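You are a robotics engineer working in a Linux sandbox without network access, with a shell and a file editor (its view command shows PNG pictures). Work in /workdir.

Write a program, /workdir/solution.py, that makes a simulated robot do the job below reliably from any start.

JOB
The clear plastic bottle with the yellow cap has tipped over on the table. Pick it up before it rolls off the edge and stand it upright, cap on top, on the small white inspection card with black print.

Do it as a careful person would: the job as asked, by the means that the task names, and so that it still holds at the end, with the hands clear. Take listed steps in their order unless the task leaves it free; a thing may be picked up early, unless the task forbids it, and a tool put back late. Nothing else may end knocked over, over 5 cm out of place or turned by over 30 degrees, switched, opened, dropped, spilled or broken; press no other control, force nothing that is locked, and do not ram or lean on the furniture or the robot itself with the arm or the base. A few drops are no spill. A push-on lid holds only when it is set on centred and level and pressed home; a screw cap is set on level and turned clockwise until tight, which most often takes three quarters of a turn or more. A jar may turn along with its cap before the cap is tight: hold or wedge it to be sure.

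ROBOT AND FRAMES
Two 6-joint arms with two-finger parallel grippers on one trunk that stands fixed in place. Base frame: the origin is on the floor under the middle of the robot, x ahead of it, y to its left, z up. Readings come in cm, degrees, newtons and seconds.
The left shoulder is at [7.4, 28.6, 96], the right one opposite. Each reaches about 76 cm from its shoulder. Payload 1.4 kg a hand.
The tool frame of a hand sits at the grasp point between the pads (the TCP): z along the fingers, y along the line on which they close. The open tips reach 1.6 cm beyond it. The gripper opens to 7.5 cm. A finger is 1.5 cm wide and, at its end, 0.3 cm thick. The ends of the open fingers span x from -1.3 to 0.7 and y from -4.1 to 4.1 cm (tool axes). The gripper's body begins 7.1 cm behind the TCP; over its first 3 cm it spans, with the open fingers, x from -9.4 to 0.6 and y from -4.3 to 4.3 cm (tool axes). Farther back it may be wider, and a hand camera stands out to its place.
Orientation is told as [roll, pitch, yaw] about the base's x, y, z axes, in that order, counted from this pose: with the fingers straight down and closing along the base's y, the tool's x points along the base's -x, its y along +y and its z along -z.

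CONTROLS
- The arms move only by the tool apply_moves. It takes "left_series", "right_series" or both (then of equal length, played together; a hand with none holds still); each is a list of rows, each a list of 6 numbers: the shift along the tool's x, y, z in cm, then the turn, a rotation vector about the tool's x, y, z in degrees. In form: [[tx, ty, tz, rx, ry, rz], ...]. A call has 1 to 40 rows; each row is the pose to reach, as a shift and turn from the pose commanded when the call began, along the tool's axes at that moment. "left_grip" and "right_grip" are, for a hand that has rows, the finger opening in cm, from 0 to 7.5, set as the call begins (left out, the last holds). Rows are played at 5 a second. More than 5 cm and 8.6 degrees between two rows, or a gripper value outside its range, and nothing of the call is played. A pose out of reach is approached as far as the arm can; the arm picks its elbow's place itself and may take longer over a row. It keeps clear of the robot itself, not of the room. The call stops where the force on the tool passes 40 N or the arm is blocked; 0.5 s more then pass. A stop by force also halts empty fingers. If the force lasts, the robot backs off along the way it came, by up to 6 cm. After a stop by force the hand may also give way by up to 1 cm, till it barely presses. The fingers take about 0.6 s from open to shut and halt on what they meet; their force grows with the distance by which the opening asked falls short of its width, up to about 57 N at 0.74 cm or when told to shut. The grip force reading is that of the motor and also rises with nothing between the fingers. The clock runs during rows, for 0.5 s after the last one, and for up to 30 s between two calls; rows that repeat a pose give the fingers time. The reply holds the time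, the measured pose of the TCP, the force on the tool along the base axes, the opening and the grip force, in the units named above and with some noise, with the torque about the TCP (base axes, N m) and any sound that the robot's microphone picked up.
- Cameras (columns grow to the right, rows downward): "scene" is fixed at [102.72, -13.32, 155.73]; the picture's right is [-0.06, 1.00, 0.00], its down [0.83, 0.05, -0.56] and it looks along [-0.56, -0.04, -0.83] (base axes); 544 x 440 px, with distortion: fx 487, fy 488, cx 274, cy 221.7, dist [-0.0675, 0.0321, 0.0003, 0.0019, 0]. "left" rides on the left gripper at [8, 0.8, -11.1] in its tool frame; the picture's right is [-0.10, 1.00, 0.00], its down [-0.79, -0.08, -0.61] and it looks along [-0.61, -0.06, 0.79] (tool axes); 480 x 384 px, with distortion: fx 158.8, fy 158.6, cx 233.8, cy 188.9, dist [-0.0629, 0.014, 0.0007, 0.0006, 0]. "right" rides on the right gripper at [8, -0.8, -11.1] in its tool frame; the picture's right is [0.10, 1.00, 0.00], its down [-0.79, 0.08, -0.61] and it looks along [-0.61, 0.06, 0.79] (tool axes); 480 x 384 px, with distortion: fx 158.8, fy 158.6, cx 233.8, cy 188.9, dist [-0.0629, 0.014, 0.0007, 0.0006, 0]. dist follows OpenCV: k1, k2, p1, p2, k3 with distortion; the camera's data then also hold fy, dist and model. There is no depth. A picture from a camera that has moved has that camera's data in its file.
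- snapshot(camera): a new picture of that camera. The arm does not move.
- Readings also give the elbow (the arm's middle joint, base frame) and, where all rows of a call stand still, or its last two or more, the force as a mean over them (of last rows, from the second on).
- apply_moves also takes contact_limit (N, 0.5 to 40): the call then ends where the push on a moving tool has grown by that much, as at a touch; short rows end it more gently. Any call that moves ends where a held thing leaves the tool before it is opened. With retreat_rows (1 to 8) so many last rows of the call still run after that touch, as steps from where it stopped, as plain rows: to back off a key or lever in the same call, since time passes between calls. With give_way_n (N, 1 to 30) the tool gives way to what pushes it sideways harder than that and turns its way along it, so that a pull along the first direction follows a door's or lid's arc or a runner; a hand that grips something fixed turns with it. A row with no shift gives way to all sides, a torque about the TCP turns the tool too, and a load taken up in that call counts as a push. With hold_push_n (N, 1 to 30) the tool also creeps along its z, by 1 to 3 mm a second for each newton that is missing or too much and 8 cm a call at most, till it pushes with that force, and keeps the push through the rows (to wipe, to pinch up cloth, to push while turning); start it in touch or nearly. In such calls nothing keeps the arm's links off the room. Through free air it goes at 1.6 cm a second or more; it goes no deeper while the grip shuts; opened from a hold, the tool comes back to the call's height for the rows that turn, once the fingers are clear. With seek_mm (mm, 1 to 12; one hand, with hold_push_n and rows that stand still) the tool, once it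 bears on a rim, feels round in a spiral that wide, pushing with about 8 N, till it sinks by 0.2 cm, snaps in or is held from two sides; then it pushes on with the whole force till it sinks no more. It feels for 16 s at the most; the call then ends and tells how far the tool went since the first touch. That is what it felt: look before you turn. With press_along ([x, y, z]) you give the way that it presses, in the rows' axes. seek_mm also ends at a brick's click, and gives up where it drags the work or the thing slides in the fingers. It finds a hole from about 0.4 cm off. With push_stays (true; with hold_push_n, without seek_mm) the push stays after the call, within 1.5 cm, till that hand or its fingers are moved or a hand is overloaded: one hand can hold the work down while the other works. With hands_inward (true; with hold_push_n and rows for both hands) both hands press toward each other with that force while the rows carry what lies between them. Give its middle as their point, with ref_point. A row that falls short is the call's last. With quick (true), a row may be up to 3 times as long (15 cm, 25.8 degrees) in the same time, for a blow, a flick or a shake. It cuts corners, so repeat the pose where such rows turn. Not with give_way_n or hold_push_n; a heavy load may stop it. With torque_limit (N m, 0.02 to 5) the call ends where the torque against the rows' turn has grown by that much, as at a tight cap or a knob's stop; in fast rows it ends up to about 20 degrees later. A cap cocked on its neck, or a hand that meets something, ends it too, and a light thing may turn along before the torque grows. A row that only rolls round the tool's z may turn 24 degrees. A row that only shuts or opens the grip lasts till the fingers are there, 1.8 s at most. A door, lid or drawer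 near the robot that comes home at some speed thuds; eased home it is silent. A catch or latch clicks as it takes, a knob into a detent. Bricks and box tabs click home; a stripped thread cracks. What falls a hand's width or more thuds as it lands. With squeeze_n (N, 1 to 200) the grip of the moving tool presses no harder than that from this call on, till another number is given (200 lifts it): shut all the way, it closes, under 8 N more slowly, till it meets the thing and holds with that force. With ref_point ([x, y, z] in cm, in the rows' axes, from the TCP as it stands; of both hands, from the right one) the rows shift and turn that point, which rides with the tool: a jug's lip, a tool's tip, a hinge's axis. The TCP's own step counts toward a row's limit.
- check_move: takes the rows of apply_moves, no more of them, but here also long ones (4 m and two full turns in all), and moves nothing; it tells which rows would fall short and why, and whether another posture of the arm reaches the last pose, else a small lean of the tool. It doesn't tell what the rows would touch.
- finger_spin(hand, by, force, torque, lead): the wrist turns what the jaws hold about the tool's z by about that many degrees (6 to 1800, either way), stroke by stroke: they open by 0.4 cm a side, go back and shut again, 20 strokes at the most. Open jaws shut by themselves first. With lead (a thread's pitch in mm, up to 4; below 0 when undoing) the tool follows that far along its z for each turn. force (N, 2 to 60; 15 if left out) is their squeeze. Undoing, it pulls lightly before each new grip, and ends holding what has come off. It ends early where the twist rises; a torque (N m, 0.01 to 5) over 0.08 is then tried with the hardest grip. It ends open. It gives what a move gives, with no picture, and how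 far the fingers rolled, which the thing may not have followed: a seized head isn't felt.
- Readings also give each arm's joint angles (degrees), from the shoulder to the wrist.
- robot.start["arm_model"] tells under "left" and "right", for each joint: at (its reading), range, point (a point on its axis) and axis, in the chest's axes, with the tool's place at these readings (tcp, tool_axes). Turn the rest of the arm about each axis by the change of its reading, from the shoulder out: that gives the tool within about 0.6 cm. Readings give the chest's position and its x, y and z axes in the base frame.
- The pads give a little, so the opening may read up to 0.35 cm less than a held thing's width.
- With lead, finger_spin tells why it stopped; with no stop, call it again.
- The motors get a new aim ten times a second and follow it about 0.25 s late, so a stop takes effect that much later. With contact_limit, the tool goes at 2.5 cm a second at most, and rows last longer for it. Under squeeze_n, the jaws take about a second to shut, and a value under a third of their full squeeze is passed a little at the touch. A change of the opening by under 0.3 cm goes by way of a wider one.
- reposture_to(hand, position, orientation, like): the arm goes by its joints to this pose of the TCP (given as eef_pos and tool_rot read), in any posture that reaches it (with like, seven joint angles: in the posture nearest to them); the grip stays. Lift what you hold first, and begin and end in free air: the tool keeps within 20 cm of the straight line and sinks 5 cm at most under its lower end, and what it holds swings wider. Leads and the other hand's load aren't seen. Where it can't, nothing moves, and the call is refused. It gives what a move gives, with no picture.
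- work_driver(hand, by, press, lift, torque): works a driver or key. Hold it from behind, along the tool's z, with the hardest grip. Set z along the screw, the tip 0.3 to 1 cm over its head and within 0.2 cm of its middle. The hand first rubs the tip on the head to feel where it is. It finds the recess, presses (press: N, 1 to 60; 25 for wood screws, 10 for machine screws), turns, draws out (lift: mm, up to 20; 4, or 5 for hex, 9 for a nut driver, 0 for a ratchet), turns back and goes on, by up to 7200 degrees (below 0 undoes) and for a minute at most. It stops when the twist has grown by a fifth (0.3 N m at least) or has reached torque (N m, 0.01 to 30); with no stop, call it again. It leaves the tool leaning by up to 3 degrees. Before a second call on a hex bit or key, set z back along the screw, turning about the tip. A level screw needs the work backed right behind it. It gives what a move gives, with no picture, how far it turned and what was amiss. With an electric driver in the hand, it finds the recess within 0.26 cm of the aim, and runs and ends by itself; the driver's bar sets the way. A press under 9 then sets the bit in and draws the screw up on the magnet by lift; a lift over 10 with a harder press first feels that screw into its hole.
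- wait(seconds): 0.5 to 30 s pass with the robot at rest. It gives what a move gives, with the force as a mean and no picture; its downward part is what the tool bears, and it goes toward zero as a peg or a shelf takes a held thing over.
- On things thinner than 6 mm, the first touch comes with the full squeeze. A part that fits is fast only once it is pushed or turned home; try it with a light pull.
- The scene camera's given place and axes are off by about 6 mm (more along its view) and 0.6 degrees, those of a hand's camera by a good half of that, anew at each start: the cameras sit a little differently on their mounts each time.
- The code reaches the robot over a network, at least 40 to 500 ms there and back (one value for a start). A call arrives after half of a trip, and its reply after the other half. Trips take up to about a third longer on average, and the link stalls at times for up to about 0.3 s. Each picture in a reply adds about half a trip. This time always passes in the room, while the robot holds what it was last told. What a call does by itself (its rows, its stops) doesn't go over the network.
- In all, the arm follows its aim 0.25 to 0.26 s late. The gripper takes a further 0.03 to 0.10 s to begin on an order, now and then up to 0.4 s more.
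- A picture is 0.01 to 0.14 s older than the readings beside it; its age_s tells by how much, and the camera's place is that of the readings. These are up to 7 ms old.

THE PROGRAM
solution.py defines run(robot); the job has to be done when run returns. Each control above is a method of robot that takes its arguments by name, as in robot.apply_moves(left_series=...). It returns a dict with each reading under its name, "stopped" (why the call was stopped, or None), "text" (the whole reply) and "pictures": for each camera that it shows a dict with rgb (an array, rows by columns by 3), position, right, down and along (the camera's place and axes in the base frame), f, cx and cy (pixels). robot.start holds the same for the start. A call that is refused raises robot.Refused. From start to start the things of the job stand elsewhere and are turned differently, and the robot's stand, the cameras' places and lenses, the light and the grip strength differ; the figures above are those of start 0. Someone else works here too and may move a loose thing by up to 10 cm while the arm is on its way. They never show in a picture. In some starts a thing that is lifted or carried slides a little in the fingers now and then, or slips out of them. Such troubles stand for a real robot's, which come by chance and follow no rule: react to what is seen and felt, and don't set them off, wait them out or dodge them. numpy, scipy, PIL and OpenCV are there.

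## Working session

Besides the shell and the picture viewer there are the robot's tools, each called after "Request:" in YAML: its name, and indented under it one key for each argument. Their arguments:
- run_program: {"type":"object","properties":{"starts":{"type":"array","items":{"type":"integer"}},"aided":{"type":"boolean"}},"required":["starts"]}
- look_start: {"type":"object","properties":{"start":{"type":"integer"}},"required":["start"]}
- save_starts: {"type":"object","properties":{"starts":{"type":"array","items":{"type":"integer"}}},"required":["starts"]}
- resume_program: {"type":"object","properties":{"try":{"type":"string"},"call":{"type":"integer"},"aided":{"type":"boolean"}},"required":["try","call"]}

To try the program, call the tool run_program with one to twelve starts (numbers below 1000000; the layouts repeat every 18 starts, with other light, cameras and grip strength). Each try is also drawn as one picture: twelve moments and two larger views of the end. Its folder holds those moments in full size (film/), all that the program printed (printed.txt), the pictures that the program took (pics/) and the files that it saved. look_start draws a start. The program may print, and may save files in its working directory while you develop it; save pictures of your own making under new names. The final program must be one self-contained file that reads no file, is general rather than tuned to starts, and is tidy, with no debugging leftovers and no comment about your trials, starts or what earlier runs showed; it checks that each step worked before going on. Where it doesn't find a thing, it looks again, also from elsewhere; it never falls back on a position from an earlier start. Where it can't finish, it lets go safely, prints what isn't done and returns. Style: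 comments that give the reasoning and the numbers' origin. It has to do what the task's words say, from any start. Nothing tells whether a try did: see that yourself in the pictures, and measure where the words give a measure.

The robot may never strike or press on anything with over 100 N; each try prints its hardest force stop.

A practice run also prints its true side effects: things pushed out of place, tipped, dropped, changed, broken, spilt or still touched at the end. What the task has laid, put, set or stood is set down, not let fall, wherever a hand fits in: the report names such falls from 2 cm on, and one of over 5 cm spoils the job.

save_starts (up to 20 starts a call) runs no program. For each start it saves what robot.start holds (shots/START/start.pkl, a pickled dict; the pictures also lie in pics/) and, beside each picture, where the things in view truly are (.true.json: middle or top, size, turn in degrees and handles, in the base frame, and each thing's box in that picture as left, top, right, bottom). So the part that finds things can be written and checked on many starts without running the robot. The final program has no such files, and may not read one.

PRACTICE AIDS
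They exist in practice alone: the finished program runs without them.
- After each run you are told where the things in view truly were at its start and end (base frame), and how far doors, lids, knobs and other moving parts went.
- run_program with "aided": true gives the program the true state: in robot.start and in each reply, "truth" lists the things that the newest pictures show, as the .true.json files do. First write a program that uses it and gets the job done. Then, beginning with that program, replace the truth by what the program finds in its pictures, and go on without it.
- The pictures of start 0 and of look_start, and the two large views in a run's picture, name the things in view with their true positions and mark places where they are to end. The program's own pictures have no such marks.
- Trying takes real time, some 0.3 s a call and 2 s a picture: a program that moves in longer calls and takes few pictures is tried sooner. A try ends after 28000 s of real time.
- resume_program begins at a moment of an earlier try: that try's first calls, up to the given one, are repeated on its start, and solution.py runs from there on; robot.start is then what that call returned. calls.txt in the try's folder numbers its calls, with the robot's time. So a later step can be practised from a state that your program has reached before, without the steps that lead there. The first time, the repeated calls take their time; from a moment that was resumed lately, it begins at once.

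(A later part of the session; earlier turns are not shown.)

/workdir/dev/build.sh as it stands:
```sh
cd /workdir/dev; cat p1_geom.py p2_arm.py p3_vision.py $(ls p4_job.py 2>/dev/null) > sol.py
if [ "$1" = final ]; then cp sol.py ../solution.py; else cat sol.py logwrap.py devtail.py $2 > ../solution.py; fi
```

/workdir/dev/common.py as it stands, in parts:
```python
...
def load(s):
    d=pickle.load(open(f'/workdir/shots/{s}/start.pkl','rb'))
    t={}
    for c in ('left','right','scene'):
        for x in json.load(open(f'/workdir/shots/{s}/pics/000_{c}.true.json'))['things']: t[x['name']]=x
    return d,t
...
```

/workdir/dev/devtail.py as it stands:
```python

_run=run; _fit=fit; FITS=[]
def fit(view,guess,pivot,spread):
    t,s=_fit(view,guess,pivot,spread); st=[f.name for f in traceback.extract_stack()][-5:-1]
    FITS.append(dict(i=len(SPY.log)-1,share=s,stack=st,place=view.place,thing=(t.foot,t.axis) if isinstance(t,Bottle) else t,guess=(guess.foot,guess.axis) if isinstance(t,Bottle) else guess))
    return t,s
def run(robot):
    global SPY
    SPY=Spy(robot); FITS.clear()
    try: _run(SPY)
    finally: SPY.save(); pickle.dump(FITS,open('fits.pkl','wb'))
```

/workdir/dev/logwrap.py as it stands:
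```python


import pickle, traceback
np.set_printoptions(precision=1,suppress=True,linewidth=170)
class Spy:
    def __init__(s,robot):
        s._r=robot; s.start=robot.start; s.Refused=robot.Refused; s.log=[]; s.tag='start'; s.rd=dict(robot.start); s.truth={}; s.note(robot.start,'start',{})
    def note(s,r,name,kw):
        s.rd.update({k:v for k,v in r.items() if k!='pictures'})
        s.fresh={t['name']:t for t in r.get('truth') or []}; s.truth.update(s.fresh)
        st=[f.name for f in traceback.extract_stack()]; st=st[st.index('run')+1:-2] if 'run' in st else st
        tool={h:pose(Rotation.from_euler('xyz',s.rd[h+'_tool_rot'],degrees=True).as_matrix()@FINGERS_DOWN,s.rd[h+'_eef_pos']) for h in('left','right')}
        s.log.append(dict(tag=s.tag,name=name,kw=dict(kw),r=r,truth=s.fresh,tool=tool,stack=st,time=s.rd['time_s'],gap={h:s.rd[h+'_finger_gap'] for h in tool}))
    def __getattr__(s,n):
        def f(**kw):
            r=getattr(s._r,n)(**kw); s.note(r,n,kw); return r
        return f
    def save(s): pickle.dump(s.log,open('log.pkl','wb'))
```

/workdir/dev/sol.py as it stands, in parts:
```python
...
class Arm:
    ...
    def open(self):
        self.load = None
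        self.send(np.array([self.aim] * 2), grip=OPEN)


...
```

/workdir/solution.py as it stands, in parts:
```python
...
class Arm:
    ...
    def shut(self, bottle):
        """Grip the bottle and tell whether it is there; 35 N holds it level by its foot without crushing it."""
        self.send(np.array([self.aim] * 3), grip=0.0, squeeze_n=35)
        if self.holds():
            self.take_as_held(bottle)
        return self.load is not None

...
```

Request:
run_program:
  starts: [7,18,20,22,27,29,31,35,88,41,42,44]
  aided: true

```text
start 7: the program ran to its end; ended at 53 s after 30 calls; force stops 0; side effects: none; picture: runs/008_start7/film.png
truly, at the start (base frame, cm): cleaner bottle middle [72.8, 3.9, 78.8], turned -90.0 degrees; inspection card middle [73.0, -16.4, 76.1], turned 148.0 degrees; pen middle [61.5, 4.6, 76.4], turned -90.0 degrees
truly, at the end (base frame, cm): cleaner bottle middle [73.3, -16.5, 85.0], turned -142.0 degrees; inspection card middle [73.0, -16.4, 76.1], turned 148.0 degrees; bottle cap middle [73.3, -16.5, 93.2], turned -142.0 degrees; pen middle [61.5, 4.6, 76.4], turned -90.0 degrees
The bottle stands on the card.

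start 18: the program ran to its end; ended at 57 s after 30 calls; force stops 0; side effects: none; picture: runs/008_start18/film.png
truly, at the start (base frame, cm): cleaner bottle middle [72.8, -6.0, 78.8], turned -90.0 degrees; inspection card middle [63.9, -28.1, 76.1], turned 117.0 degrees; pen middle [61.5, -5.3, 76.4], turned -90.0 degrees
truly, at the end (base frame, cm): cleaner bottle middle [64.6, -28.0, 85.0], turned -144.0 degrees; inspection card middle [64.4, -28.2, 76.1], turned 117.0 degrees; bottle cap middle [64.6, -28.0, 93.2], turned -144.0 degrees; pen middle [61.5, -5.3, 76.4], turned -90.0 degrees
The bottle stands on the card.

start 20: the program ran to its end; ended at 57 s after 30 calls; force stops 0; side effects: none; picture: runs/008_start20/film.png
truly, at the start (base frame, cm): cleaner bottle middle [72.8, -1.4, 78.8], turned -90.0 degrees; inspection card middle [73.9, -17.5, 76.1], turned -165.0 degrees; pen middle [61.5, -0.7, 76.4], turned -90.0 degrees
truly, at the end (base frame, cm): cleaner bottle middle [74.3, -17.5, 85.0], turned -145.0 degrees; inspection card middle [74.1, -17.5, 76.1], turned -165.0 degrees; bottle cap middle [74.3, -17.5, 93.2], turned -145.0 degrees; pen middle [61.5, -0.7, 76.4], turned -90.0 degrees
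The bottle stands on the card.

start 22: the program ran to its end; ended at 119 s after 72 calls; force stops 0; side effects: none; picture: runs/008_start22/film.png
truly, at the start (base frame, cm): cleaner bottle middle [72.8, 0.9, 78.8], turned -90.0 degrees; inspection card middle [71.7, -10.3, 76.1], turned 20.0 degrees; pen middle [61.5, 1.6, 76.4], turned -90.0 degrees
truly, at the end (base frame, cm): cleaner bottle middle [71.9, -10.3, 85.0], turned -143.0 degrees; inspection card middle [71.8, -10.3, 76.1], turned 20.0 degrees; bottle cap middle [71.9, -10.3, 93.2], turned -143.0 degrees; pen middle [61.5, 1.6, 76.4], turned -90.0 degrees
Setback: stopped in row 2 (left hand): the held thing left the tool; the commanded pose is now the measured one.
Setback: the bottle slipped out of the left hand.
Setback: stopped in row 7 (left hand): the held thing left the tool; the commanded pose is now the measured one.
Setback: the bottle slipped out of the left hand.
The bottle stands on the card.

start 27: the program ran to its end; ended at 154 s after 71 calls; force stops 0; side effects: none; picture: runs/008_start27/film.png
truly, at the start (base frame, cm): cleaner bottle middle [77.8, 21.9, 78.8], turned -90.0 degrees; inspection card middle [73.7, -14.0, 76.1], turned -161.0 degrees
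truly, at the end (base frame, cm): cleaner bottle middle [73.9, -13.9, 85.0], turned -56.0 degrees; inspection card middle [73.8, -14.0, 76.1], turned -161.0 degrees; pen middle [66.2, 22.6, 76.4], turned -94.0 degrees; bottle cap middle [73.9, -13.9, 93.2], turned -56.0 degrees
Setback: the bottle slipped out of the left hand.
Setback: the bottle slipped out of the left hand.
Setback: the bottle slipped out of the left hand.
The bottle stands on the card.

start 29: the program ran to its end; ended at 64 s after 30 calls; force stops 0; side effects: none; picture: runs/008_start29/film.png
truly, at the start (base frame, cm): cleaner bottle middle [72.8, 26.7, 78.8], turned -89.0 degrees; inspection card middle [74.5, -5.3, 76.1], turned -12.0 degrees; pen middle [61.5, 27.4, 76.4], turned -90.0 degrees
truly, at the end (base frame, cm): cleaner bottle middle [74.7, -5.1, 85.0], turned -141.0 degrees; inspection card middle [74.6, -5.3, 76.1], turned -13.0 degrees; pen middle [61.5, 27.4, 76.4], turned -90.0 degrees; bottle cap middle [74.7, -5.1, 93.2], turned -141.0 degrees
The bottle stands on the card.

start 31: the program ran to its end; ended at 53 s after 30 calls; force stops 0; side effects: none; picture: runs/008_start31/film.png
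truly, at the start (base frame, cm): cleaner bottle middle [72.8, 0.9, 78.8], turned -90.0 degrees; inspection card middle [74.8, -23.4, 76.1], turned -178.0 degrees; pen middle [61.5, 1.6, 76.4], turned -90.0 degrees
truly, at the end (base frame, cm): cleaner bottle middle [75.2, -23.4, 85.0], turned -137.0 degrees; inspection card middle [74.9, -23.4, 76.1], turned -178.0 degrees; bottle cap middle [75.2, -23.4, 93.2], turned -137.0 degrees; pen middle [61.5, 1.6, 76.4], turned -90.0 degrees
The bottle stands on the card.

start 35: the program ran to its end; ended at 56 s after 30 calls; force stops 0; side effects: none; picture: runs/008_start35/film.png
truly, at the start (base frame, cm): cleaner bottle middle [72.8, 14.8, 78.8], turned -89.0 degrees; inspection card middle [71.2, -6.1, 76.1], turned 157.0 degrees
truly, at the end (base frame, cm): cleaner bottle middle [71.5, -6.0, 85.0], turned -137.0 degrees; inspection card middle [71.3, -6.1, 76.1], turned 157.0 degrees; pen middle [61.5, 15.5, 76.4], turned -90.0 degrees; bottle cap middle [71.5, -6.0, 93.2], turned -137.0 degrees
The bottle stands on the card.

start 88: the program ran to its end; ended at 55 s after 32 calls; force stops 0; side effects: none; picture: runs/008_start88/film.png
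truly, at the start (base frame, cm): cleaner bottle middle [67.8, 24.5, 78.8], turned -90.0 degrees; inspection card middle [58.8, 6.9, 76.1], turned -26.0 degrees; pen middle [56.5, 25.3, 76.4], turned -90.0 degrees
truly, at the end (base frame, cm): cleaner bottle middle [59.1, 7.1, 85.0], turned -123.0 degrees; inspection card middle [58.8, 6.9, 76.1], turned -26.0 degrees; pen middle [56.5, 25.3, 76.4], turned -90.0 degrees; bottle cap middle [59.1, 7.1, 93.2], turned -123.0 degrees
The bottle stands on the card.

start 41: the program ran to its end; ended at 56 s after 33 calls; force stops 0; side effects: none; picture: runs/008_start41/film.png
truly, at the start (base frame, cm): cleaner bottle middle [67.7, -6.3, 78.8], turned -90.0 degrees; inspection card middle [65.3, -25.1, 76.1], turned -110.0 degrees; pen middle [56.5, -5.6, 76.4], turned -90.0 degrees
truly, at the end (base frame, cm): cleaner bottle middle [65.9, -25.1, 85.0], turned -156.0 degrees; inspection card middle [65.3, -25.1, 76.1], turned -110.0 degrees; bottle cap middle [65.9, -25.1, 93.2], turned -156.0 degrees; pen middle [56.5, -5.6, 76.4], turned -90.0 degrees
The bottle stands on the card.

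start 42: the program ran to its end; ended at 61 s after 30 calls; force stops 0; side effects: none; picture: runs/008_start42/film.png
truly, at the start (base frame, cm): cleaner bottle middle [67.7, -6.4, 78.8], turned -90.0 degrees; inspection card middle [61.1, -20.5, 76.1], turned 174.0 degrees; pen middle [56.5, -5.7, 76.4], turned -90.0 degrees
truly, at the end (base frame, cm): cleaner bottle middle [58.0, -19.3, 85.0], turned -29.0 degrees; inspection card middle [61.3, -20.7, 76.1], turned 174.0 degrees; bottle cap middle [58.0, -19.3, 93.2], turned -29.0 degrees; pen middle [56.5, -5.7, 76.4], turned -90.0 degrees
The bottle stands on the card.

start 44: the program ran to its end; ended at 55 s after 30 calls; force stops 0; side effects: none; picture: runs/008_start44/film.png
truly, at the start (base frame, cm): cleaner bottle middle [72.8, 6.7, 78.8], turned -90.0 degrees; inspection card middle [64.0, -24.5, 76.1], turned -160.0 degrees; pen middle [61.5, 7.4, 76.4], turned -90.0 degrees
truly, at the end (base frame, cm): cleaner bottle middle [64.8, -24.6, 85.0], turned -150.0 degrees; inspection card middle [64.4, -24.5, 76.1], turned -160.0 degrees; bottle cap middle [64.8, -24.6, 93.2], turned -150.0 degrees; pen middle [61.5, 7.4, 76.4], turned -90.0 degrees
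The bottle stands on the card.
```

```bash
cd /workdir/dev && python tl.py 008_start22 0 56 | grep -v -e park -e snapshot | cut -c1-210; echo; python tl.py 008_start42 0 30 | grep -v -e park -e snapshot | cut -c1-200
```

```text
0  start []  
2 step/pick/send_free/travel l 6.9 13 [57.5  0.6 90.6] gap 7.51 ([72.8, 0.9, 78.8], -90.0, 91) [ 0.4  0.1 19.3]   
4 step/pick/move l 9.1 7 [62.8  2.5 82.7] gap 7.51 ([72.8, 0.9, 78.8], -90.0, 91) [-3.2 -1.2 10.3]   
6 step/pick/move l 11.3 7 [67.1  1.3 77.9] gap 7.51 ([72.8, 0.9, 78.8], -90.0, 91) [-4.2 -0.7  3.9]   
7 step/pick/shut l 13.1 3 [67.1  1.2 77.8] gap 5.71 ([72.8, 1.0, 78.8], -91.0, 90) [-4.3 -0.5  3.8]   
8 step/pick l 14.7 4 [67.8  1.  82.4] gap 4.68 ([72.1, 0.9, 78.8], -89.0, 91) [0.2 0.5 5.5]   
9 step/hand_over/travel l 15.6 16 [67.9  1.  82.5] gap 2.17 ([72.1, 0.9, 78.8], -89.0, 91) [0.3 0.5 5.6]  stopped in row 2 (left hand): the held thing left the tool; the comman 
11 step/hand_over/travel l 20.6 16 [66.6  3.1 84.9] gap 0.01 ([72.1, 1.0, 78.9], -89.0, 90) [3.8 3.9 6.4]   
12 clear_away/open l 22.0 2 [66.5  3.1 84.8] gap 7.47 ([72.1, 1.0, 78.9], -89.0, 90) [3.7 4.  6.4]   
13 clear_away l 23.5 5 [63.8  8.9 87.7] gap 7.47 ([72.1, 1.0, 78.9], -89.0, 90) [ 3.7  3.8 13.4]   
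17 step/pick/send_free/travel l 33.0 14 [57.1  0.7 91.3] gap 7.47 ([72.1, 1.0, 78.9], -89.0, 90) [ 0.1  0.2 19.4]   
19 step/pick/move l 35.3 7 [61.8  2.  82.9] gap 7.47 ([72.1, 1.0, 78.9], -89.0, 90) [-3.4 -0.9 10.5]   
21 step/pick/move l 37.6 7 [66.2  1.4 77.9] gap 7.47 ([72.1, 1.0, 78.9], -89.0, 90) [-4.5 -0.6  4. ]   
22 step/pick/shut l 39.4 3 [66.2  1.4 77.9] gap 5.6 ([72.1, 1.2, 78.8], -90.0, 90) [-4.3 -0.4  4. ]   
23 step/pick l 40.8 4 [66.2  1.5 80.8] gap 5.6 ([71.9, 1.2, 81.5], -90.0, 90) [-4.2 -0.4  4. ]   
24 step/hand_over/travel l 42.8 17 [66.6  1.7 83.1] gap 2.06 ([71.1, 0.9, 78.9], -93.0, 90) [1.  0.8 6.1]  stopped in row 7 (left hand): the held thing left the tool; the comman 
26 step/hand_over/travel l 47.0 12 [66.4  3.1 84.5] gap 0.0 ([71.1, 0.9, 78.9], -93.0, 90) [3.5 3.2 6. ]   
27 clear_away/open l 48.4 2 [66.4  3.1 84.5] gap 7.5 ([71.1, 0.9, 78.9], -93.0, 90) [3.6 3.2 6. ]   
28 clear_away l 50.0 5 [63.7  8.8 87.3] gap 7.5 ([71.1, 0.9, 78.9], -93.0, 90) [ 3.4  3.2 12.9]   
32 step/pick/send_free/travel l 59.2 14 [56.5  1.4 91.2] gap 7.5 ([71.1, 0.9, 78.9], -93.0, 90) [-0.8  0.3 19.1]   
34 step/pick/move l 61.5 7 [60.8  2.2 82.8] gap 7.5 ([71.1, 0.9, 78.9], -93.0, 90) [-4.2 -0.8 10.2]   
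36 step/pick/move l 63.8 7 [65.2  1.9 77.8] gap 7.5 ([71.1, 0.9, 78.9], -93.0, 90) [-4.9 -0.6  3.6]   
37 step/pick/shut l 65.8 3 [65.2  1.8 77.7] gap 5.64 ([71.2, 0.8, 78.8], -96.0, 90) [-4.9 -0.6  3.7]   
38 step/pick l 67.2 4 [65.1  1.8 80.3] gap 5.64 ([71.0, 0.9, 81.3], -96.0, 91) [-4.7 -0.5  3.7]   
39 step/hand_over/travel l 71.0 16 [67.8 -0.6 84.8] gap 5.58 ([68.9, -6.2, 88.6], -146.0, 69) [-5.7 -1.1  3.7]   
40 step/hand_over/travel r 74.2 13 [ 63.2 -12.7  87.1] gap 7.48 ([68.9, -6.1, 88.6], -146.0, 69) [-0.9  1.8  8.6]   
41 step/hand_over/travel/move r 75.2 2 [ 63.2 -12.6  87. ] gap 7.48 ([68.9, -6.1, 88.6], -146.0, 69) [-1.   1.9  8.5]   
42 step/hand_over/travel/move r 76.4 3 [ 63.3 -12.6  87.3] gap 7.48 ([68.9, -6.1, 88.6], -146.0, 69) [-0.9  1.5  8.5]   
44 step/hand_over/move r 78.2 4 [65.8 -8.8 87.4] gap 7.48 ([69.0, -6.1, 88.6], -146.0, 69) [-1.4  1.1  4. ]   
45 step/hand_over/move r 79.4 3 [65.7 -8.7 87.5] gap 7.48 ([69.0, -6.1, 88.6], -146.0, 69) [-1.4  0.9  4. ]   
46 step/hand_over/move r 80.4 2 [65.8 -8.7 87.6] gap 7.48 ([69.0, -6.1, 88.6], -146.0, 69) [-1.3  0.8  3.9]   
48 step/hand_over/move r 82.5 6 [69.  -4.5 87.3] gap 7.48 ([69.3, -5.6, 88.4], -145.0, 70) [-1.3  0.6 -0.7]   
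49 step/hand_over/move r 83.7 3 [69.  -4.4 87.7] gap 7.48 ([69.3, -5.6, 88.4], -145.0, 70) [-1.2  0.3 -0.8]   
50 step/hand_over/move r 84.9 2 [69.  -4.4 87.6] gap 7.48 ([69.3, -5.6, 88.4], -145.0, 70) [-1.2  0.3 -0.8]   
51 step/hand_over/shut r 86.6 3 [69.  -4.3 87.9] gap 5.64 ([69.3, -5.6, 88.1], -146.0, 71) [-1.  -0.3 -0.8]   
52 step/hand_over/open l 87.8 2 [68.  -0.4 84.9] gap 7.45 ([69.2, -5.6, 87.8], -146.0, 70) [-4.6 -0.9  3.8]   
53 step/hand_over/clear_away l 89.4 5 [64.5  5.1 87. ] gap 7.45 ([69.2, -5.6, 87.7], -146.0, 70) [-4.7 -0.9 10.7]   
55 step/stand/travel r 97.0 17 [ 66.6 -11.7  86. ] gap 5.58 ([66.7, -12.0, 87.0], -143.0, 1) [-0.8 -0.3 -0.5]   
56 step/stand/travel/move r 98.0 2 [ 66.6 -11.6  86.1] gap 5.58 ([66.7, -11.9, 87.0], -143.0, 1) [-0.8 -0.3 -0.4]   

0  start []  
1 step/pick/send_free/travel r 4.8 13 [55.6 -6.7 92.8] gap 7.5 ([67.7, -6.4, 78.8], -90.0, 91) [-0.5  0.1 18.5]   
3 step/pick/move r 7.4 6 [58.8 -6.2 85. ] gap 7.5 ([67.7, -6.4, 78.8], -90.0, 91) [-2.9  0.1 10.4]   
5 step/pick/move r 10.3 7 [62.  -6.3 79.3] gap 7.5 ([67.7, -6.4, 78.8], -90.0, 91) [-4.1  0.1  4. ]   
6 step/pick/shut r 12.5 3 [62.2 -6.2 79.4] gap 5.55 ([67.8, -6.5, 78.8], -89.0, 91) [-4.  -0.   3.9]   
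7 step/pick r 14.1 4 [62.5 -6.1 82.2] gap 5.55 ([68.0, -6.4, 81.4], -89.0, 91) [-3.8 -0.1  4.1]   
8 step/hand_over/travel r 18.0 15 [63.9  0.5 84.2] gap 5.55 ([66.7, 4.6, 85.6], -27.0, 70) [-3.8  0.1  3.6]   
9 step/hand_over/travel l 21.8 15 [61.1 12.2 89. ] gap 7.51 ([66.7, 4.6, 85.6], -27.0, 70) [-0.2  1.3 10. ]   
11 step/hand_over/move l 24.1 4 [63.7  8.7 85.2] gap 7.51 ([66.7, 4.6, 85.6], -27.0, 70) [-0.8 -1.3  4.9]   
13 step/hand_over/move l 26.9 7 [67.   3.8 84.1] gap 7.51 ([66.7, 4.6, 85.6], -27.0, 70) [-0.5 -1.2 -1.2]   
14 step/hand_over/shut l 28.9 3 [67.   3.6 84. ] gap 5.62 ([66.7, 4.6, 85.6], -27.0, 70) [-0.6 -1.3 -1.3]   
15 step/hand_over/open r 30.4 2 [64.1  0.5 84.3] gap 7.5 ([66.6, 4.6, 85.1], -27.0, 70) [-3.1  0.3  3.7]   
16 step/hand_over/clear_away r 32.3 5 [60.7 -4.3 87.8] gap 7.5 ([66.6, 4.6, 85.1], -27.0, 70) [-3.1  0.3 10.5]   
18 step/stand/travel l 40.1 17 [ 55.2 -17.9  87.2] gap 5.61 ([54.0, -18.3, 89.8], -31.0, 4) [-2.  -1.1 -1.7]   
20 step/stand/move l 42.9 7 [ 58.5 -18.7  84. ] gap 5.61 ([57.3, -19.3, 87.1], -29.0, 2) [-2.5 -1.3 -1.9]   
22 step/stand/touch_down l 45.6 6 [ 59.  -18.7  82.5] gap 5.61 ([57.6, -19.0, 85.0], -29.0, 1) [-1.8 -1.2 -1.9]   
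23 step/stand/touch_down l 47.1 3 [ 59.1 -18.8  82.5] gap 5.61 ([57.8, -19.1, 85.1], -29.0, 2) [-1.9 -1.1 -1.9]   
24 step/stand/let_go/open l 48.5 2 [ 59.3 -18.9  82.6] gap 7.52 ([58.0, -19.3, 85.0], -29.0, 0) [-1.8 -1.2 -1.7]   
26 step/stand/let_go l 52.5 12 [ 51.5 -11.8  88.2] gap 7.52 ([58.0, -19.3, 85.0], -29.0, 0) [-1.5 -1.4 10.2]   
28 finish/clear_away l 55.0 5 [47.  -7.5 91.6] gap 7.52 ([58.0, -19.3, 85.0], -29.0, 0) [-1.3 -1.5 17.3]   
```

View /workdir/runs/008_start22/film.png

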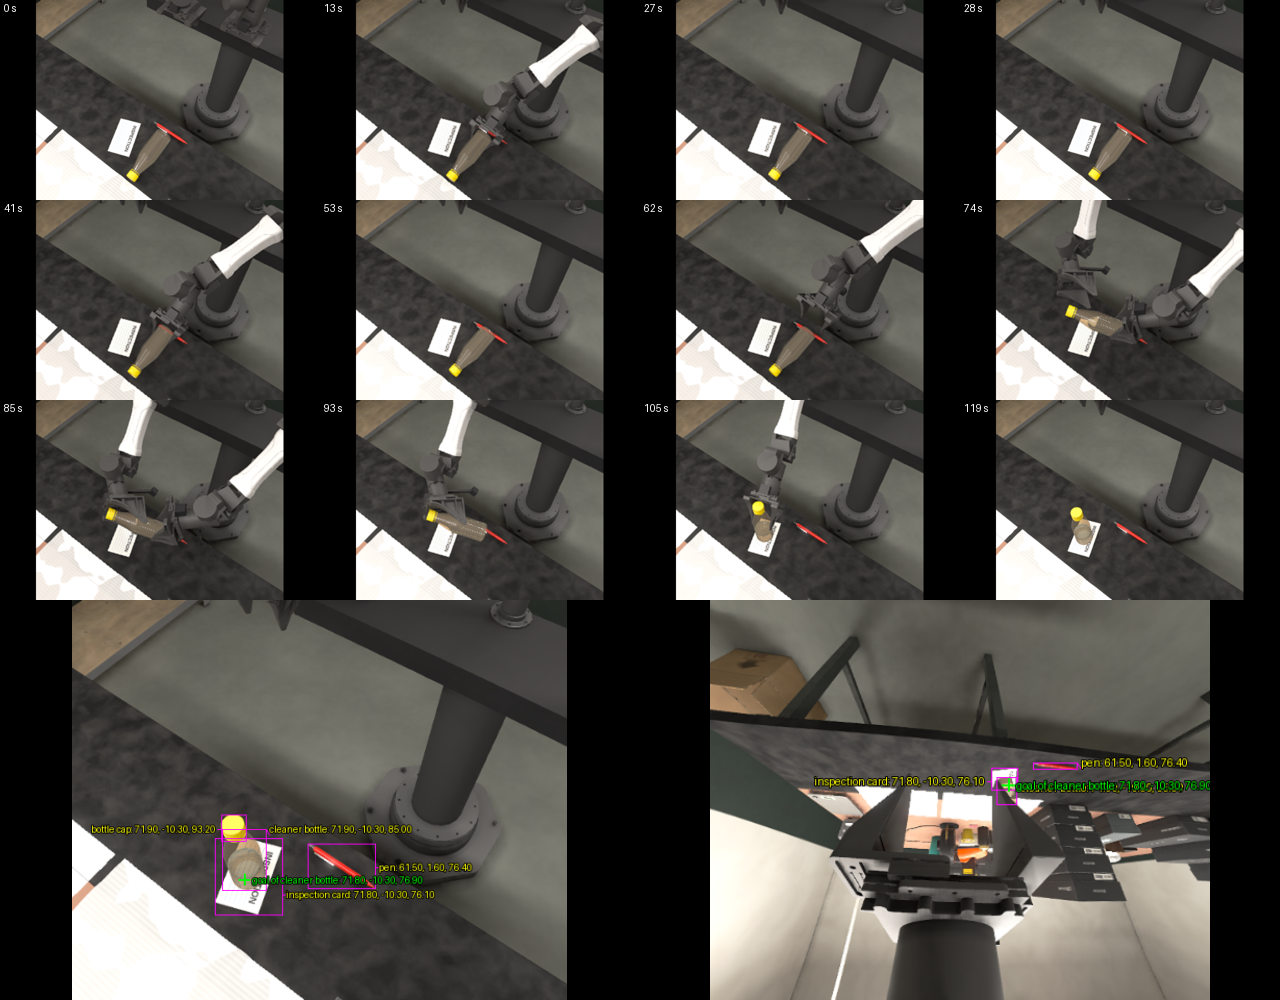

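```bash
cd /workdir/dev && python tl.py 008_start27 | grep -v -e park -e snapshot | cut -c1-190; cat > gf.py <<'E'
import glob,pickle,sys,numpy as np
for f in sorted(glob.glob(f'/workdir/runs/{sys.argv[1]}/log.pkl')):
    L=pickle.load(open(f,'rb')); o=[]
    for i,e in enumerate(L):
        if 'shut' in e['stack']:
            h='left' if 'left_series' in e['kw'] else 'right'
            o.append(f"{h[0]} {e['time']-L[i-1]['time']:.1f}s "+' '.join(f"{x['gap'][h]}/{x['r'].get(h+'_grasp_force')}" for x in L[i:i+3]))
    print(f.split('/')[-2],' | '.join(o))
E
python gf.py '008*'
```

```text
0  start []  
1 step/pick/send_free/travel l 6.6 18 [65.2 21.  91.6] gap 7.52 ([77.8, 21.9, 78.8], -90.0, 91) [ 2.3  0.9 17.8]   
3 step/pick/move l 9.4 5 [68.2 21.8 84.9] gap 7.52 ([77.8, 21.9, 78.8], -90.0, 91) [-1.7  0.9 11.3]   
5 step/pick/move l 12.7 7 [71.9 21.7 79.5] gap 7.52 ([77.8, 21.9, 78.8], -90.0, 91) [-3.4  0.4  4.9]   
6 step/pick/shut l 14.9 3 [71.9 21.8 79.6] gap 5.62 ([77.8, 21.7, 78.8], -89.0, 91) [-3.4  0.1  4.9]   
7 step/pick l 17.0 4 [72.4 21.8 83.8] gap 4.09 ([77.1, 21.4, 78.9], -88.0, 90) [0.7 0.1 6.7]   
8 step/hand_over/travel l 18.3 15 [72.6 21.7 84. ] gap 0.5 ([77.1, 22.0, 78.8], -88.0, 90) [1.2 0.9 6.7]  stopped in row 1 (left hand): the held thing left the tool; the comman 
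9 clear_away/open l 20.2 2 [72.6 21.7 84. ] gap 7.49 ([77.1, 21.7, 78.9], -88.0, 90) [1.1 0.6 6.7]   
10 clear_away l 22.4 5 [67.2 22.1 88.5] gap 7.49 ([77.1, 21.7, 78.9], -88.0, 90) [ 1.1  0.6 13.8]   
14 step/pick/send_free/travel l 34.4 12 [64.3 20.9 91.3] gap 7.49 ([77.1, 21.7, 78.9], -88.0, 90) [ 1.7  0.7 17.8]   
16 step/pick/move l 37.2 5 [67.1 21.1 84.7] gap 7.49 ([77.1, 21.7, 78.9], -88.0, 90) [-2.1  0.7 11.4]   
18 step/pick/move l 40.6 7 [70.9 21.5 79.7] gap 7.49 ([77.1, 21.7, 78.9], -88.0, 90) [-3.5  0.3  5.2]   
19 step/pick/shut l 42.9 3 [71.  21.5 79.7] gap 5.56 ([77.2, 21.5, 78.8], -88.0, 91) [-3.4  0.1  5.3]   
20 step/pick l 44.9 5 [70.9 21.6 82.7] gap 5.56 ([77.0, 21.6, 81.6], -88.0, 91) [-3.2  0.1  5.3]   
21 step/hand_over/travel l 48.0 16 [69.2  9.3 85.7] gap 1.56 ([74.1, 10.4, 78.9], 78.0, 90) [4.7 3.1 6.3]  pen->[66.2, 22.6, 76.4] stopped in row 11 (left hand): the held thing left the tool
22 clear_away/open l 49.7 2 [69.2  9.3 85.7] gap 7.51 ([74.1, 10.4, 78.9], 78.0, 90) [4.7 3.1 6.3]   
23 clear_away l 51.8 5 [64.  12.6 88.9] gap 7.51 ([74.1, 10.4, 78.9], 78.0, 90) [ 4.6  3.1 13.3]   
27 step/pick/send_free/travel l 62.9 12 [62.  12.9 91.7] gap 7.51 ([74.1, 10.4, 78.9], 78.0, 90) [ 1.4  0.3 17.7]   
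29 step/pick/move l 65.9 5 [64.5 12.2 84.9] gap 7.51 ([74.1, 10.4, 78.9], 78.0, 90) [-2.7  0.7 11.2]   
31 step/pick/move l 69.5 7 [68.2 11.6 79.7] gap 7.51 ([74.1, 10.4, 78.9], 78.0, 90) [-3.6  0.3  4.8]   
32 step/pick/shut l 71.8 3 [68.3 11.6 79.7] gap 5.58 ([74.2, 10.4, 78.8], 81.0, 90) [-3.6  0.4  4.9]   
33 step/pick l 73.7 4 [68.4 11.7 82.6] gap 5.58 ([74.2, 10.4, 81.5], 82.0, 91) [-3.4  0.3  5. ]   
34 step/hand_over/travel l 76.7 13 [68.3  2.8 85.1] gap 1.06 ([73.3, 5.6, 78.9], 61.0, 90) [5.6 4.7 4.3]  stopped in row 11 (left hand): the held thing left the tool; the comma 
35 clear_away/open l 78.5 2 [68.4  2.9 85.2] gap 7.48 ([73.3, 5.6, 78.9], 61.0, 90) [5.6 4.5 4.3]   
36 clear_away l 80.7 5 [64.   7.3 89. ] gap 7.48 ([73.3, 5.6, 78.9], 61.0, 90) [ 6.3  4.2 11.6]   
40 step/pick/send_free/travel l 92.1 13 [62.3 11.8 91.8] gap 7.48 ([73.3, 5.6, 78.9], 61.0, 90) [ 2.2 -0.1 17.9]   
42 step/pick/move l 95.0 6 [64.9 10.2 85.5] gap 7.48 ([73.3, 5.6, 78.9], 61.0, 90) [-1.3  0.4 11.5]   
44 step/pick/move l 98.3 7 [68.3  8.3 80.3] gap 7.48 ([73.3, 5.6, 78.9], 61.0, 90) [-2.6  0.3  5.2]   
45 step/pick/move l 99.9 2 [68.2  8.3 80. ] gap 7.48 ([73.3, 5.6, 78.9], 61.0, 90) [-2.9  0.4  5.1]   
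46 step/pick/shut l 102.1 3 [68.   8.2 79.9] gap 5.6 ([73.4, 5.5, 78.8], 61.0, 90) [-3.1  0.5  5.2]   
47 step/pick l 104.0 5 [68.1  8.2 83.3] gap 5.6 ([73.4, 5.5, 82.1], 60.0, 90) [-2.9  0.5  5.3]   
48 step/hand_over/travel l 107.1 10 [67.1 -0.2 86.1] gap 5.57 ([70.2, -5.3, 86.7], -7.0, 72) [-2.7  0.3  5.3]   
49 step/hand_over/travel r 110.8 13 [ 62.9 -12.3  88.8] gap 7.51 ([70.2, -5.3, 86.7], -7.0, 72) [-0.6 -2.  10.2]   
51 step/hand_over/move r 113.6 4 [66.2 -8.4 86.5] gap 7.51 ([70.2, -5.3, 86.8], -7.0, 72) [-1.4  0.1  4.9]   
53 step/hand_over/move r 117.0 7 [69.8 -3.6 86.2] gap 7.51 ([70.2, -5.3, 86.8], -7.0, 72) [-1.4  0.1 -1.2]   
54 step/hand_over/shut r 119.4 3 [69.9 -3.5 86.7] gap 5.53 ([70.1, -5.3, 86.6], -6.0, 72) [-1.2 -0.5 -1.3]   
55 step/hand_over/open l 121.0 2 [67.4 -0.5 86.6] gap 7.45 ([70.1, -5.4, 86.3], -7.0, 72) [-1.7 -0.1  5.3]   
56 step/hand_over/clear_away l 123.1 5 [63.9  5.  89.6] gap 7.45 ([70.1, -5.4, 86.1], -7.0, 73) [-1.  -0.6 12.6]   
58 step/stand/travel r 131.6 18 [ 70.6 -15.3  86.5] gap 5.53 ([70.1, -15.9, 87.3], -58.0, 1) [-0.5 -0.5 -0.9]   
60 step/stand/move r 134.6 6 [ 73.7 -13.7  85.6] gap 5.53 ([73.3, -14.4, 86.5], -57.0, 1) [-0.6 -0.6 -0.9]   
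61 step/stand/move r 136.0 2 [ 73.8 -13.6  85.6] gap 5.53 ([73.3, -14.3, 86.5], -57.0, 1) [-0.6 -0.6 -0.9]   
63 step/stand/touch_down r 138.8 5 [ 73.8 -13.4  84.2] gap 5.53 ([73.4, -14.2, 85.1], -57.0, 2) [-0.6 -0.6 -0.9]   
64 step/stand/touch_down r 140.4 3 [ 74.  -13.4  84.2] gap 5.53 ([73.5, -14.0, 85.1], -57.0, 3) [-0.6 -0.5 -0.9]   
65 step/stand/let_go/open r 142.0 2 [ 74.3 -13.2  84.8] gap 7.43 ([73.9, -13.9, 85.0], -56.0, 0) [-0.  -0.6 -0.6]   
67 step/stand/let_go r 146.2 12 [ 63.3 -16.2  88.7] gap 7.43 ([73.9, -13.9, 85.0], -56.0, 0) [-0.4 -0.3 11.4]   
70 finish/clear_away r 150.8 5 [ 56.6 -17.8  90.8] gap 7.43 ([73.9, -13.9, 85.0], -56.0, 0) [-0.8 -0.4 18.6]   
008_start18 l 2.0s 5.68/33.3 5.68/34.2 5.68/33.9 | r 1.9s 5.71/31.5 5.71/31.6 5.71/31.8
008_start20 l 2.1s 5.63/32.5 5.57/30.1 5.57/30.0 | r 2.0s 5.59/33.0 5.59/32.5 5.59/32.8
008_start22 l 1.8s 5.71/34.1 4.68/0.1 2.17/0.2 | l 1.8s 5.6/35.2 5.6/35.8 2.06/0.0 | l 2.0s 5.64/34.9 5.64/35.1 5.58/34.1 | r 1.7s 5.64/34.9 5.58/33.4 5.58/33.3
008_start27 l 2.2s 5.62/29.4 4.09/0.0 0.5/0.2 | l 2.3s 5.56/30.2 5.56/30.2 1.56/0.1 | l 2.3s 5.58/30.0 5.58/30.3 1.06/0.1 | l 2.2s 5.6/30.4 5.6/30.0 5.57/27.5 | r 2.4s 5.53/29.5 5.53/30.0 5.53/29.7
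008_start29 l 2.4s 5.6/34.0 5.6/34.0 5.6/34.3 | r 2.2s 5.65/34.4 5.65/34.4 5.65/34.1
008_start31 l 1.8s 5.6/35.5 5.6/35.6 5.6/36.0 | r 1.8s 5.68/34.7 5.68/35.9 5.68/35.5
008_start35 l 1.9s 5.58/32.7 5.58/32.8 5.58/32.8 | r 2.0s 5.63/32.4 5.63/32.6 5.63/32.4
008_start41 l 1.8s 5.59/31.7 5.59/31.2 5.59/31.3 | r 2.0s 5.64/31.9 5.64/31.4 5.64/31.5
008_start42 r 2.2s 5.55/35.4 5.55/35.7 5.55/35.4 | l 2.0s 5.62/34.9 5.62/34.7 5.62/35.1
008_start44 l 1.9s 5.58/31.3 5.58/31.3 5.58/31.2 | r 1.9s 5.61/31.1 5.61/30.6 5.61/31.4
008_start7 l 1.8s 5.6/36.4 5.6/35.5 5.59/32.4 | r 1.8s 5.66/32.7 5.66/32.2 5.66/32.3
008_start88 l 2.0s 5.61/32.1 5.61/32.0 5.58/32.3 | r 1.9s 5.62/32.5 5.62/32.3 5.62/32.2
```

```bash
cd /workdir/dev && sh build.sh && sed -i 's/squeeze_n=35/squeeze_n=60/' ../solution.py && grep -c 'squeeze_n=60' ../solution.py
```

```text
1
```

Request:
run_program:
  starts: [22,27]
  aided: true

```text
start 22: the program ran to its end; ended at 54 s after 31 calls; force stops 0; side effects: none; picture: runs/009_start22/film.png
truly, at the start (base frame, cm): cleaner bottle middle [72.8, 0.9, 78.8], turned -90.0 degrees; inspection card middle [71.7, -10.3, 76.1], turned 20.0 degrees; pen middle [61.5, 1.6, 76.4], turned -90.0 degrees
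truly, at the end (base frame, cm): cleaner bottle middle [71.9, -10.2, 85.0], turned -117.0 degrees; inspection card middle [71.7, -10.3, 76.1], turned 20.0 degrees; bottle cap middle [71.9, -10.2, 93.2], turned -117.0 degrees; pen middle [61.5, 1.6, 76.4], turned -90.0 degrees
The bottle stands on the card.

start 27: the program ran to its end; ended at 93 s after 43 calls; force stops 0; side effects: none; picture: runs/009_start27/film.png
truly, at the start (base frame, cm): cleaner bottle middle [77.8, 21.9, 78.8], turned -90.0 degrees; inspection card middle [73.7, -14.0, 76.1], turned -161.0 degrees
truly, at the end (base frame, cm): cleaner bottle middle [74.1, -13.8, 85.0], turned -74.0 degrees; inspection card middle [73.7, -14.0, 76.1], turned -161.0 degrees; pen middle [66.4, 22.6, 76.4], turned -92.0 degrees; bottle cap middle [74.1, -13.8, 93.2], turned -74.0 degrees
Setback: the bottle slipped out of the left hand.
The bottle stands on the card.
```

```bash
cd /workdir/dev && python gf.py '009*'; python tl.py 009_start27 0 24 | grep -v -e park -e snapshot | cut -c1-190;  python tl.py 009_start22 5 24 | grep -v -e park -e snapshot | cut -c1-190; python - <<'E'
import pickle
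for r,ii in (('008_start27',(7,21,34)),('008_start22',(8,24))):
    L=pickle.load(open(f'/workdir/runs/{r}/log.pkl','rb'))
    for i in ii: print([l for l in L[i]['r']['text'].split('\n') if not l.startswith(('left_','right_','chest','time'))])
E
```

```text
009_start22 l 1.6s 5.7/59.0 5.7/59.3 5.7/59.3 | r 1.4s 5.54/58.0 5.54/58.7 5.54/58.7
009_start27 l 1.8s 5.61/49.4 5.61/50.0 0.0/38.4 | l 1.7s 5.71/49.4 5.71/50.1 5.71/48.6 | r 1.8s 5.67/49.3 5.67/50.2 5.67/50.1
0  start []  
1 step/pick/send_free/travel l 5.8 18 [64.9 21.1 91.3] gap 7.52 ([77.8, 21.9, 78.8], -90.0, 91) [ 1.6  0.9 17.8]   
3 step/pick/move l 8.5 5 [68.  21.8 84.8] gap 7.52 ([77.8, 21.9, 78.8], -90.0, 91) [-1.9  0.8 11.3]   
5 step/pick/move l 11.8 7 [71.8 21.8 79.7] gap 7.52 ([77.8, 21.9, 78.8], -90.0, 91) [-3.3  0.3  5. ]   
6 step/pick/shut l 13.6 3 [72.  21.8 79.7] gap 5.61 ([77.9, 21.7, 78.8], -89.0, 91) [-3.3  0.1  5. ]   
7 step/pick l 15.4 4 [72.  21.9 82.6] gap 5.61 ([77.8, 21.8, 81.5], -89.0, 91) [-3.   0.2  5.1]   
8 step/hand_over/travel l 18.4 15 [69.6  8.7 85.5] gap 0.0 ([74.7, 11.4, 78.9], -103.0, 90) [5.1 4.8 5.3]  stopped in row 10 (left hand): the held thing left the tool; the comma 
9 clear_away/open l 20.2 2 [69.6  8.8 85.5] gap 7.47 ([74.7, 11.4, 78.9], -103.0, 90) [5.  4.8 5.3]   
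10 clear_away l 22.3 5 [64.4 12.6 88.5] gap 7.47 ([74.7, 11.4, 78.9], -103.0, 90) [ 4.8  4.6 12.4]   
14 step/pick/send_free/travel l 34.2 12 [62.7 13.6 91.7] gap 7.47 ([74.7, 11.4, 78.9], -103.0, 90) [ 1.4  0.4 17.6]   
16 step/pick/move l 37.2 5 [65.2 13.1 85. ] gap 7.47 ([74.7, 11.4, 78.9], -103.0, 90) [-2.5  0.6 11.1]   
18 step/pick/move l 40.5 7 [68.7 12.6 79.6] gap 7.47 ([74.7, 11.4, 78.9], -103.0, 90) [-3.8  0.2  4.8]   
19 step/pick/shut l 42.2 3 [68.8 12.6 79.6] gap 5.71 ([74.7, 11.3, 78.9], -103.0, 90) [-3.8  0.1  4.8]   
20 step/pick l 44.0 4 [68.8 12.7 82.5] gap 5.71 ([74.7, 11.4, 81.6], -113.0, 90) [-3.6  0.2  4.9]   
21 step/hand_over/travel l 47.8 13 [67.2 -0.3 84.1] gap 5.71 ([70.3, -5.2, 84.9], -43.0, 72) [-3.1  0.4  5. ]   
22 step/hand_over/travel r 51.3 13 [ 62.9 -12.3  87. ] gap 7.51 ([70.2, -5.3, 85.0], -44.0, 72) [-0.6 -1.8 10.1]   
24 step/hand_over/move r 53.9 4 [66.5 -8.4 85.2] gap 7.51 ([70.2, -5.3, 85.0], -44.0, 72) [-1.1 -0.3  4.6]   
6 step/pick/move l 11.5 7 [67.1  1.2 78. ] gap 7.51 ([72.8, 0.9, 78.8], -90.0, 91) [-4.2 -0.5  3.9]   
7 step/pick/shut l 13.1 3 [67.3  1.2 77.8] gap 5.7 ([72.9, 0.9, 78.8], -91.0, 91) [-4.2 -0.5  3.8]   
8 step/pick l 14.5 4 [67.3  1.2 80.6] gap 5.7 ([72.8, 1.0, 81.3], -91.0, 91) [-4.  -0.4  3.8]   
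9 step/hand_over/travel l 18.5 17 [66.   3.2 83.5] gap 5.7 ([67.5, -2.3, 86.0], -150.0, 78) [-4.7 -1.1  4. ]   
10 step/hand_over/travel r 21.9 14 [62.2 -7.8 89.1] gap 7.48 ([67.6, -2.3, 86.0], -150.0, 78) [-0.4 -0.   8.3]   
12 step/hand_over/move r 23.8 4 [64.7 -3.9 87.2] gap 7.48 ([67.6, -2.3, 86.0], -150.0, 78) [-1.1  0.1  3.3]   
14 step/hand_over/move r 26.0 6 [68.1 -0.1 85.4] gap 7.48 ([68.0, -1.7, 85.9], -149.0, 78) [-1.  -0.  -1.4]   
15 step/hand_over/shut r 27.4 3 [68.2 -0.1 85.5] gap 5.54 ([68.0, -1.7, 85.7], -150.0, 79) [-0.9 -0.3 -1.3]   
16 step/hand_over/open l 28.5 2 [66.3  3.4 83.8] gap 7.49 ([67.8, -1.8, 84.8], -150.0, 79) [-3.2 -0.8  4.4]   
17 step/hand_over/clear_away l 30.1 5 [63.6  9.1 86.8] gap 7.49 ([67.8, -1.8, 84.8], -150.0, 79) [-3.3 -1.  11.4]   
19 step/stand/travel r 37.7 18 [ 67.2 -11.6  87.6] gap 5.54 ([66.6, -12.1, 88.5], -117.0, 1) [-0.5 -0.3 -1.1]   
21 step/stand/move r 40.1 8 [ 71.7 -10.1  85.8] gap 5.49 ([71.1, -10.7, 86.1], -117.0, 4) [ 0.  -0.4 -0.8]   
23 step/stand/touch_down r 41.7 4 [71.9 -9.8 84.8] gap 5.49 ([71.3, -10.4, 85.1], -117.0, 2) [ 0.  -0.4 -0.8]   
24 step/stand/touch_down r 42.9 3 [72.1 -9.8 84.8] gap 5.49 ([71.5, -10.3, 85.1], -117.0, 2) [ 0.  -0.3 -0.8]   
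["left joints allow a turn about the tool's z of: [120.0, -110.0]"]
["left joints allow a turn about the tool's z of: [100.0, -130.0]", 'stopped in row 11 (left hand): the held thing left the tool; the commanded pose is now the measured one']
["left joints allow a turn about the tool's z of: [100.0, -140.0]", 'stopped in row 11 (left hand): the held thing left the tool; the commanded pose is now the measured one']
["left joints allow a turn about the tool's z of: [140.0, -90.0]"]
["left joints allow a turn about the tool's z of: [130.0, -110.0]", 'stopped in row 7 (left hand): the held thing left the tool; the commanded pose is now the measured one']
```

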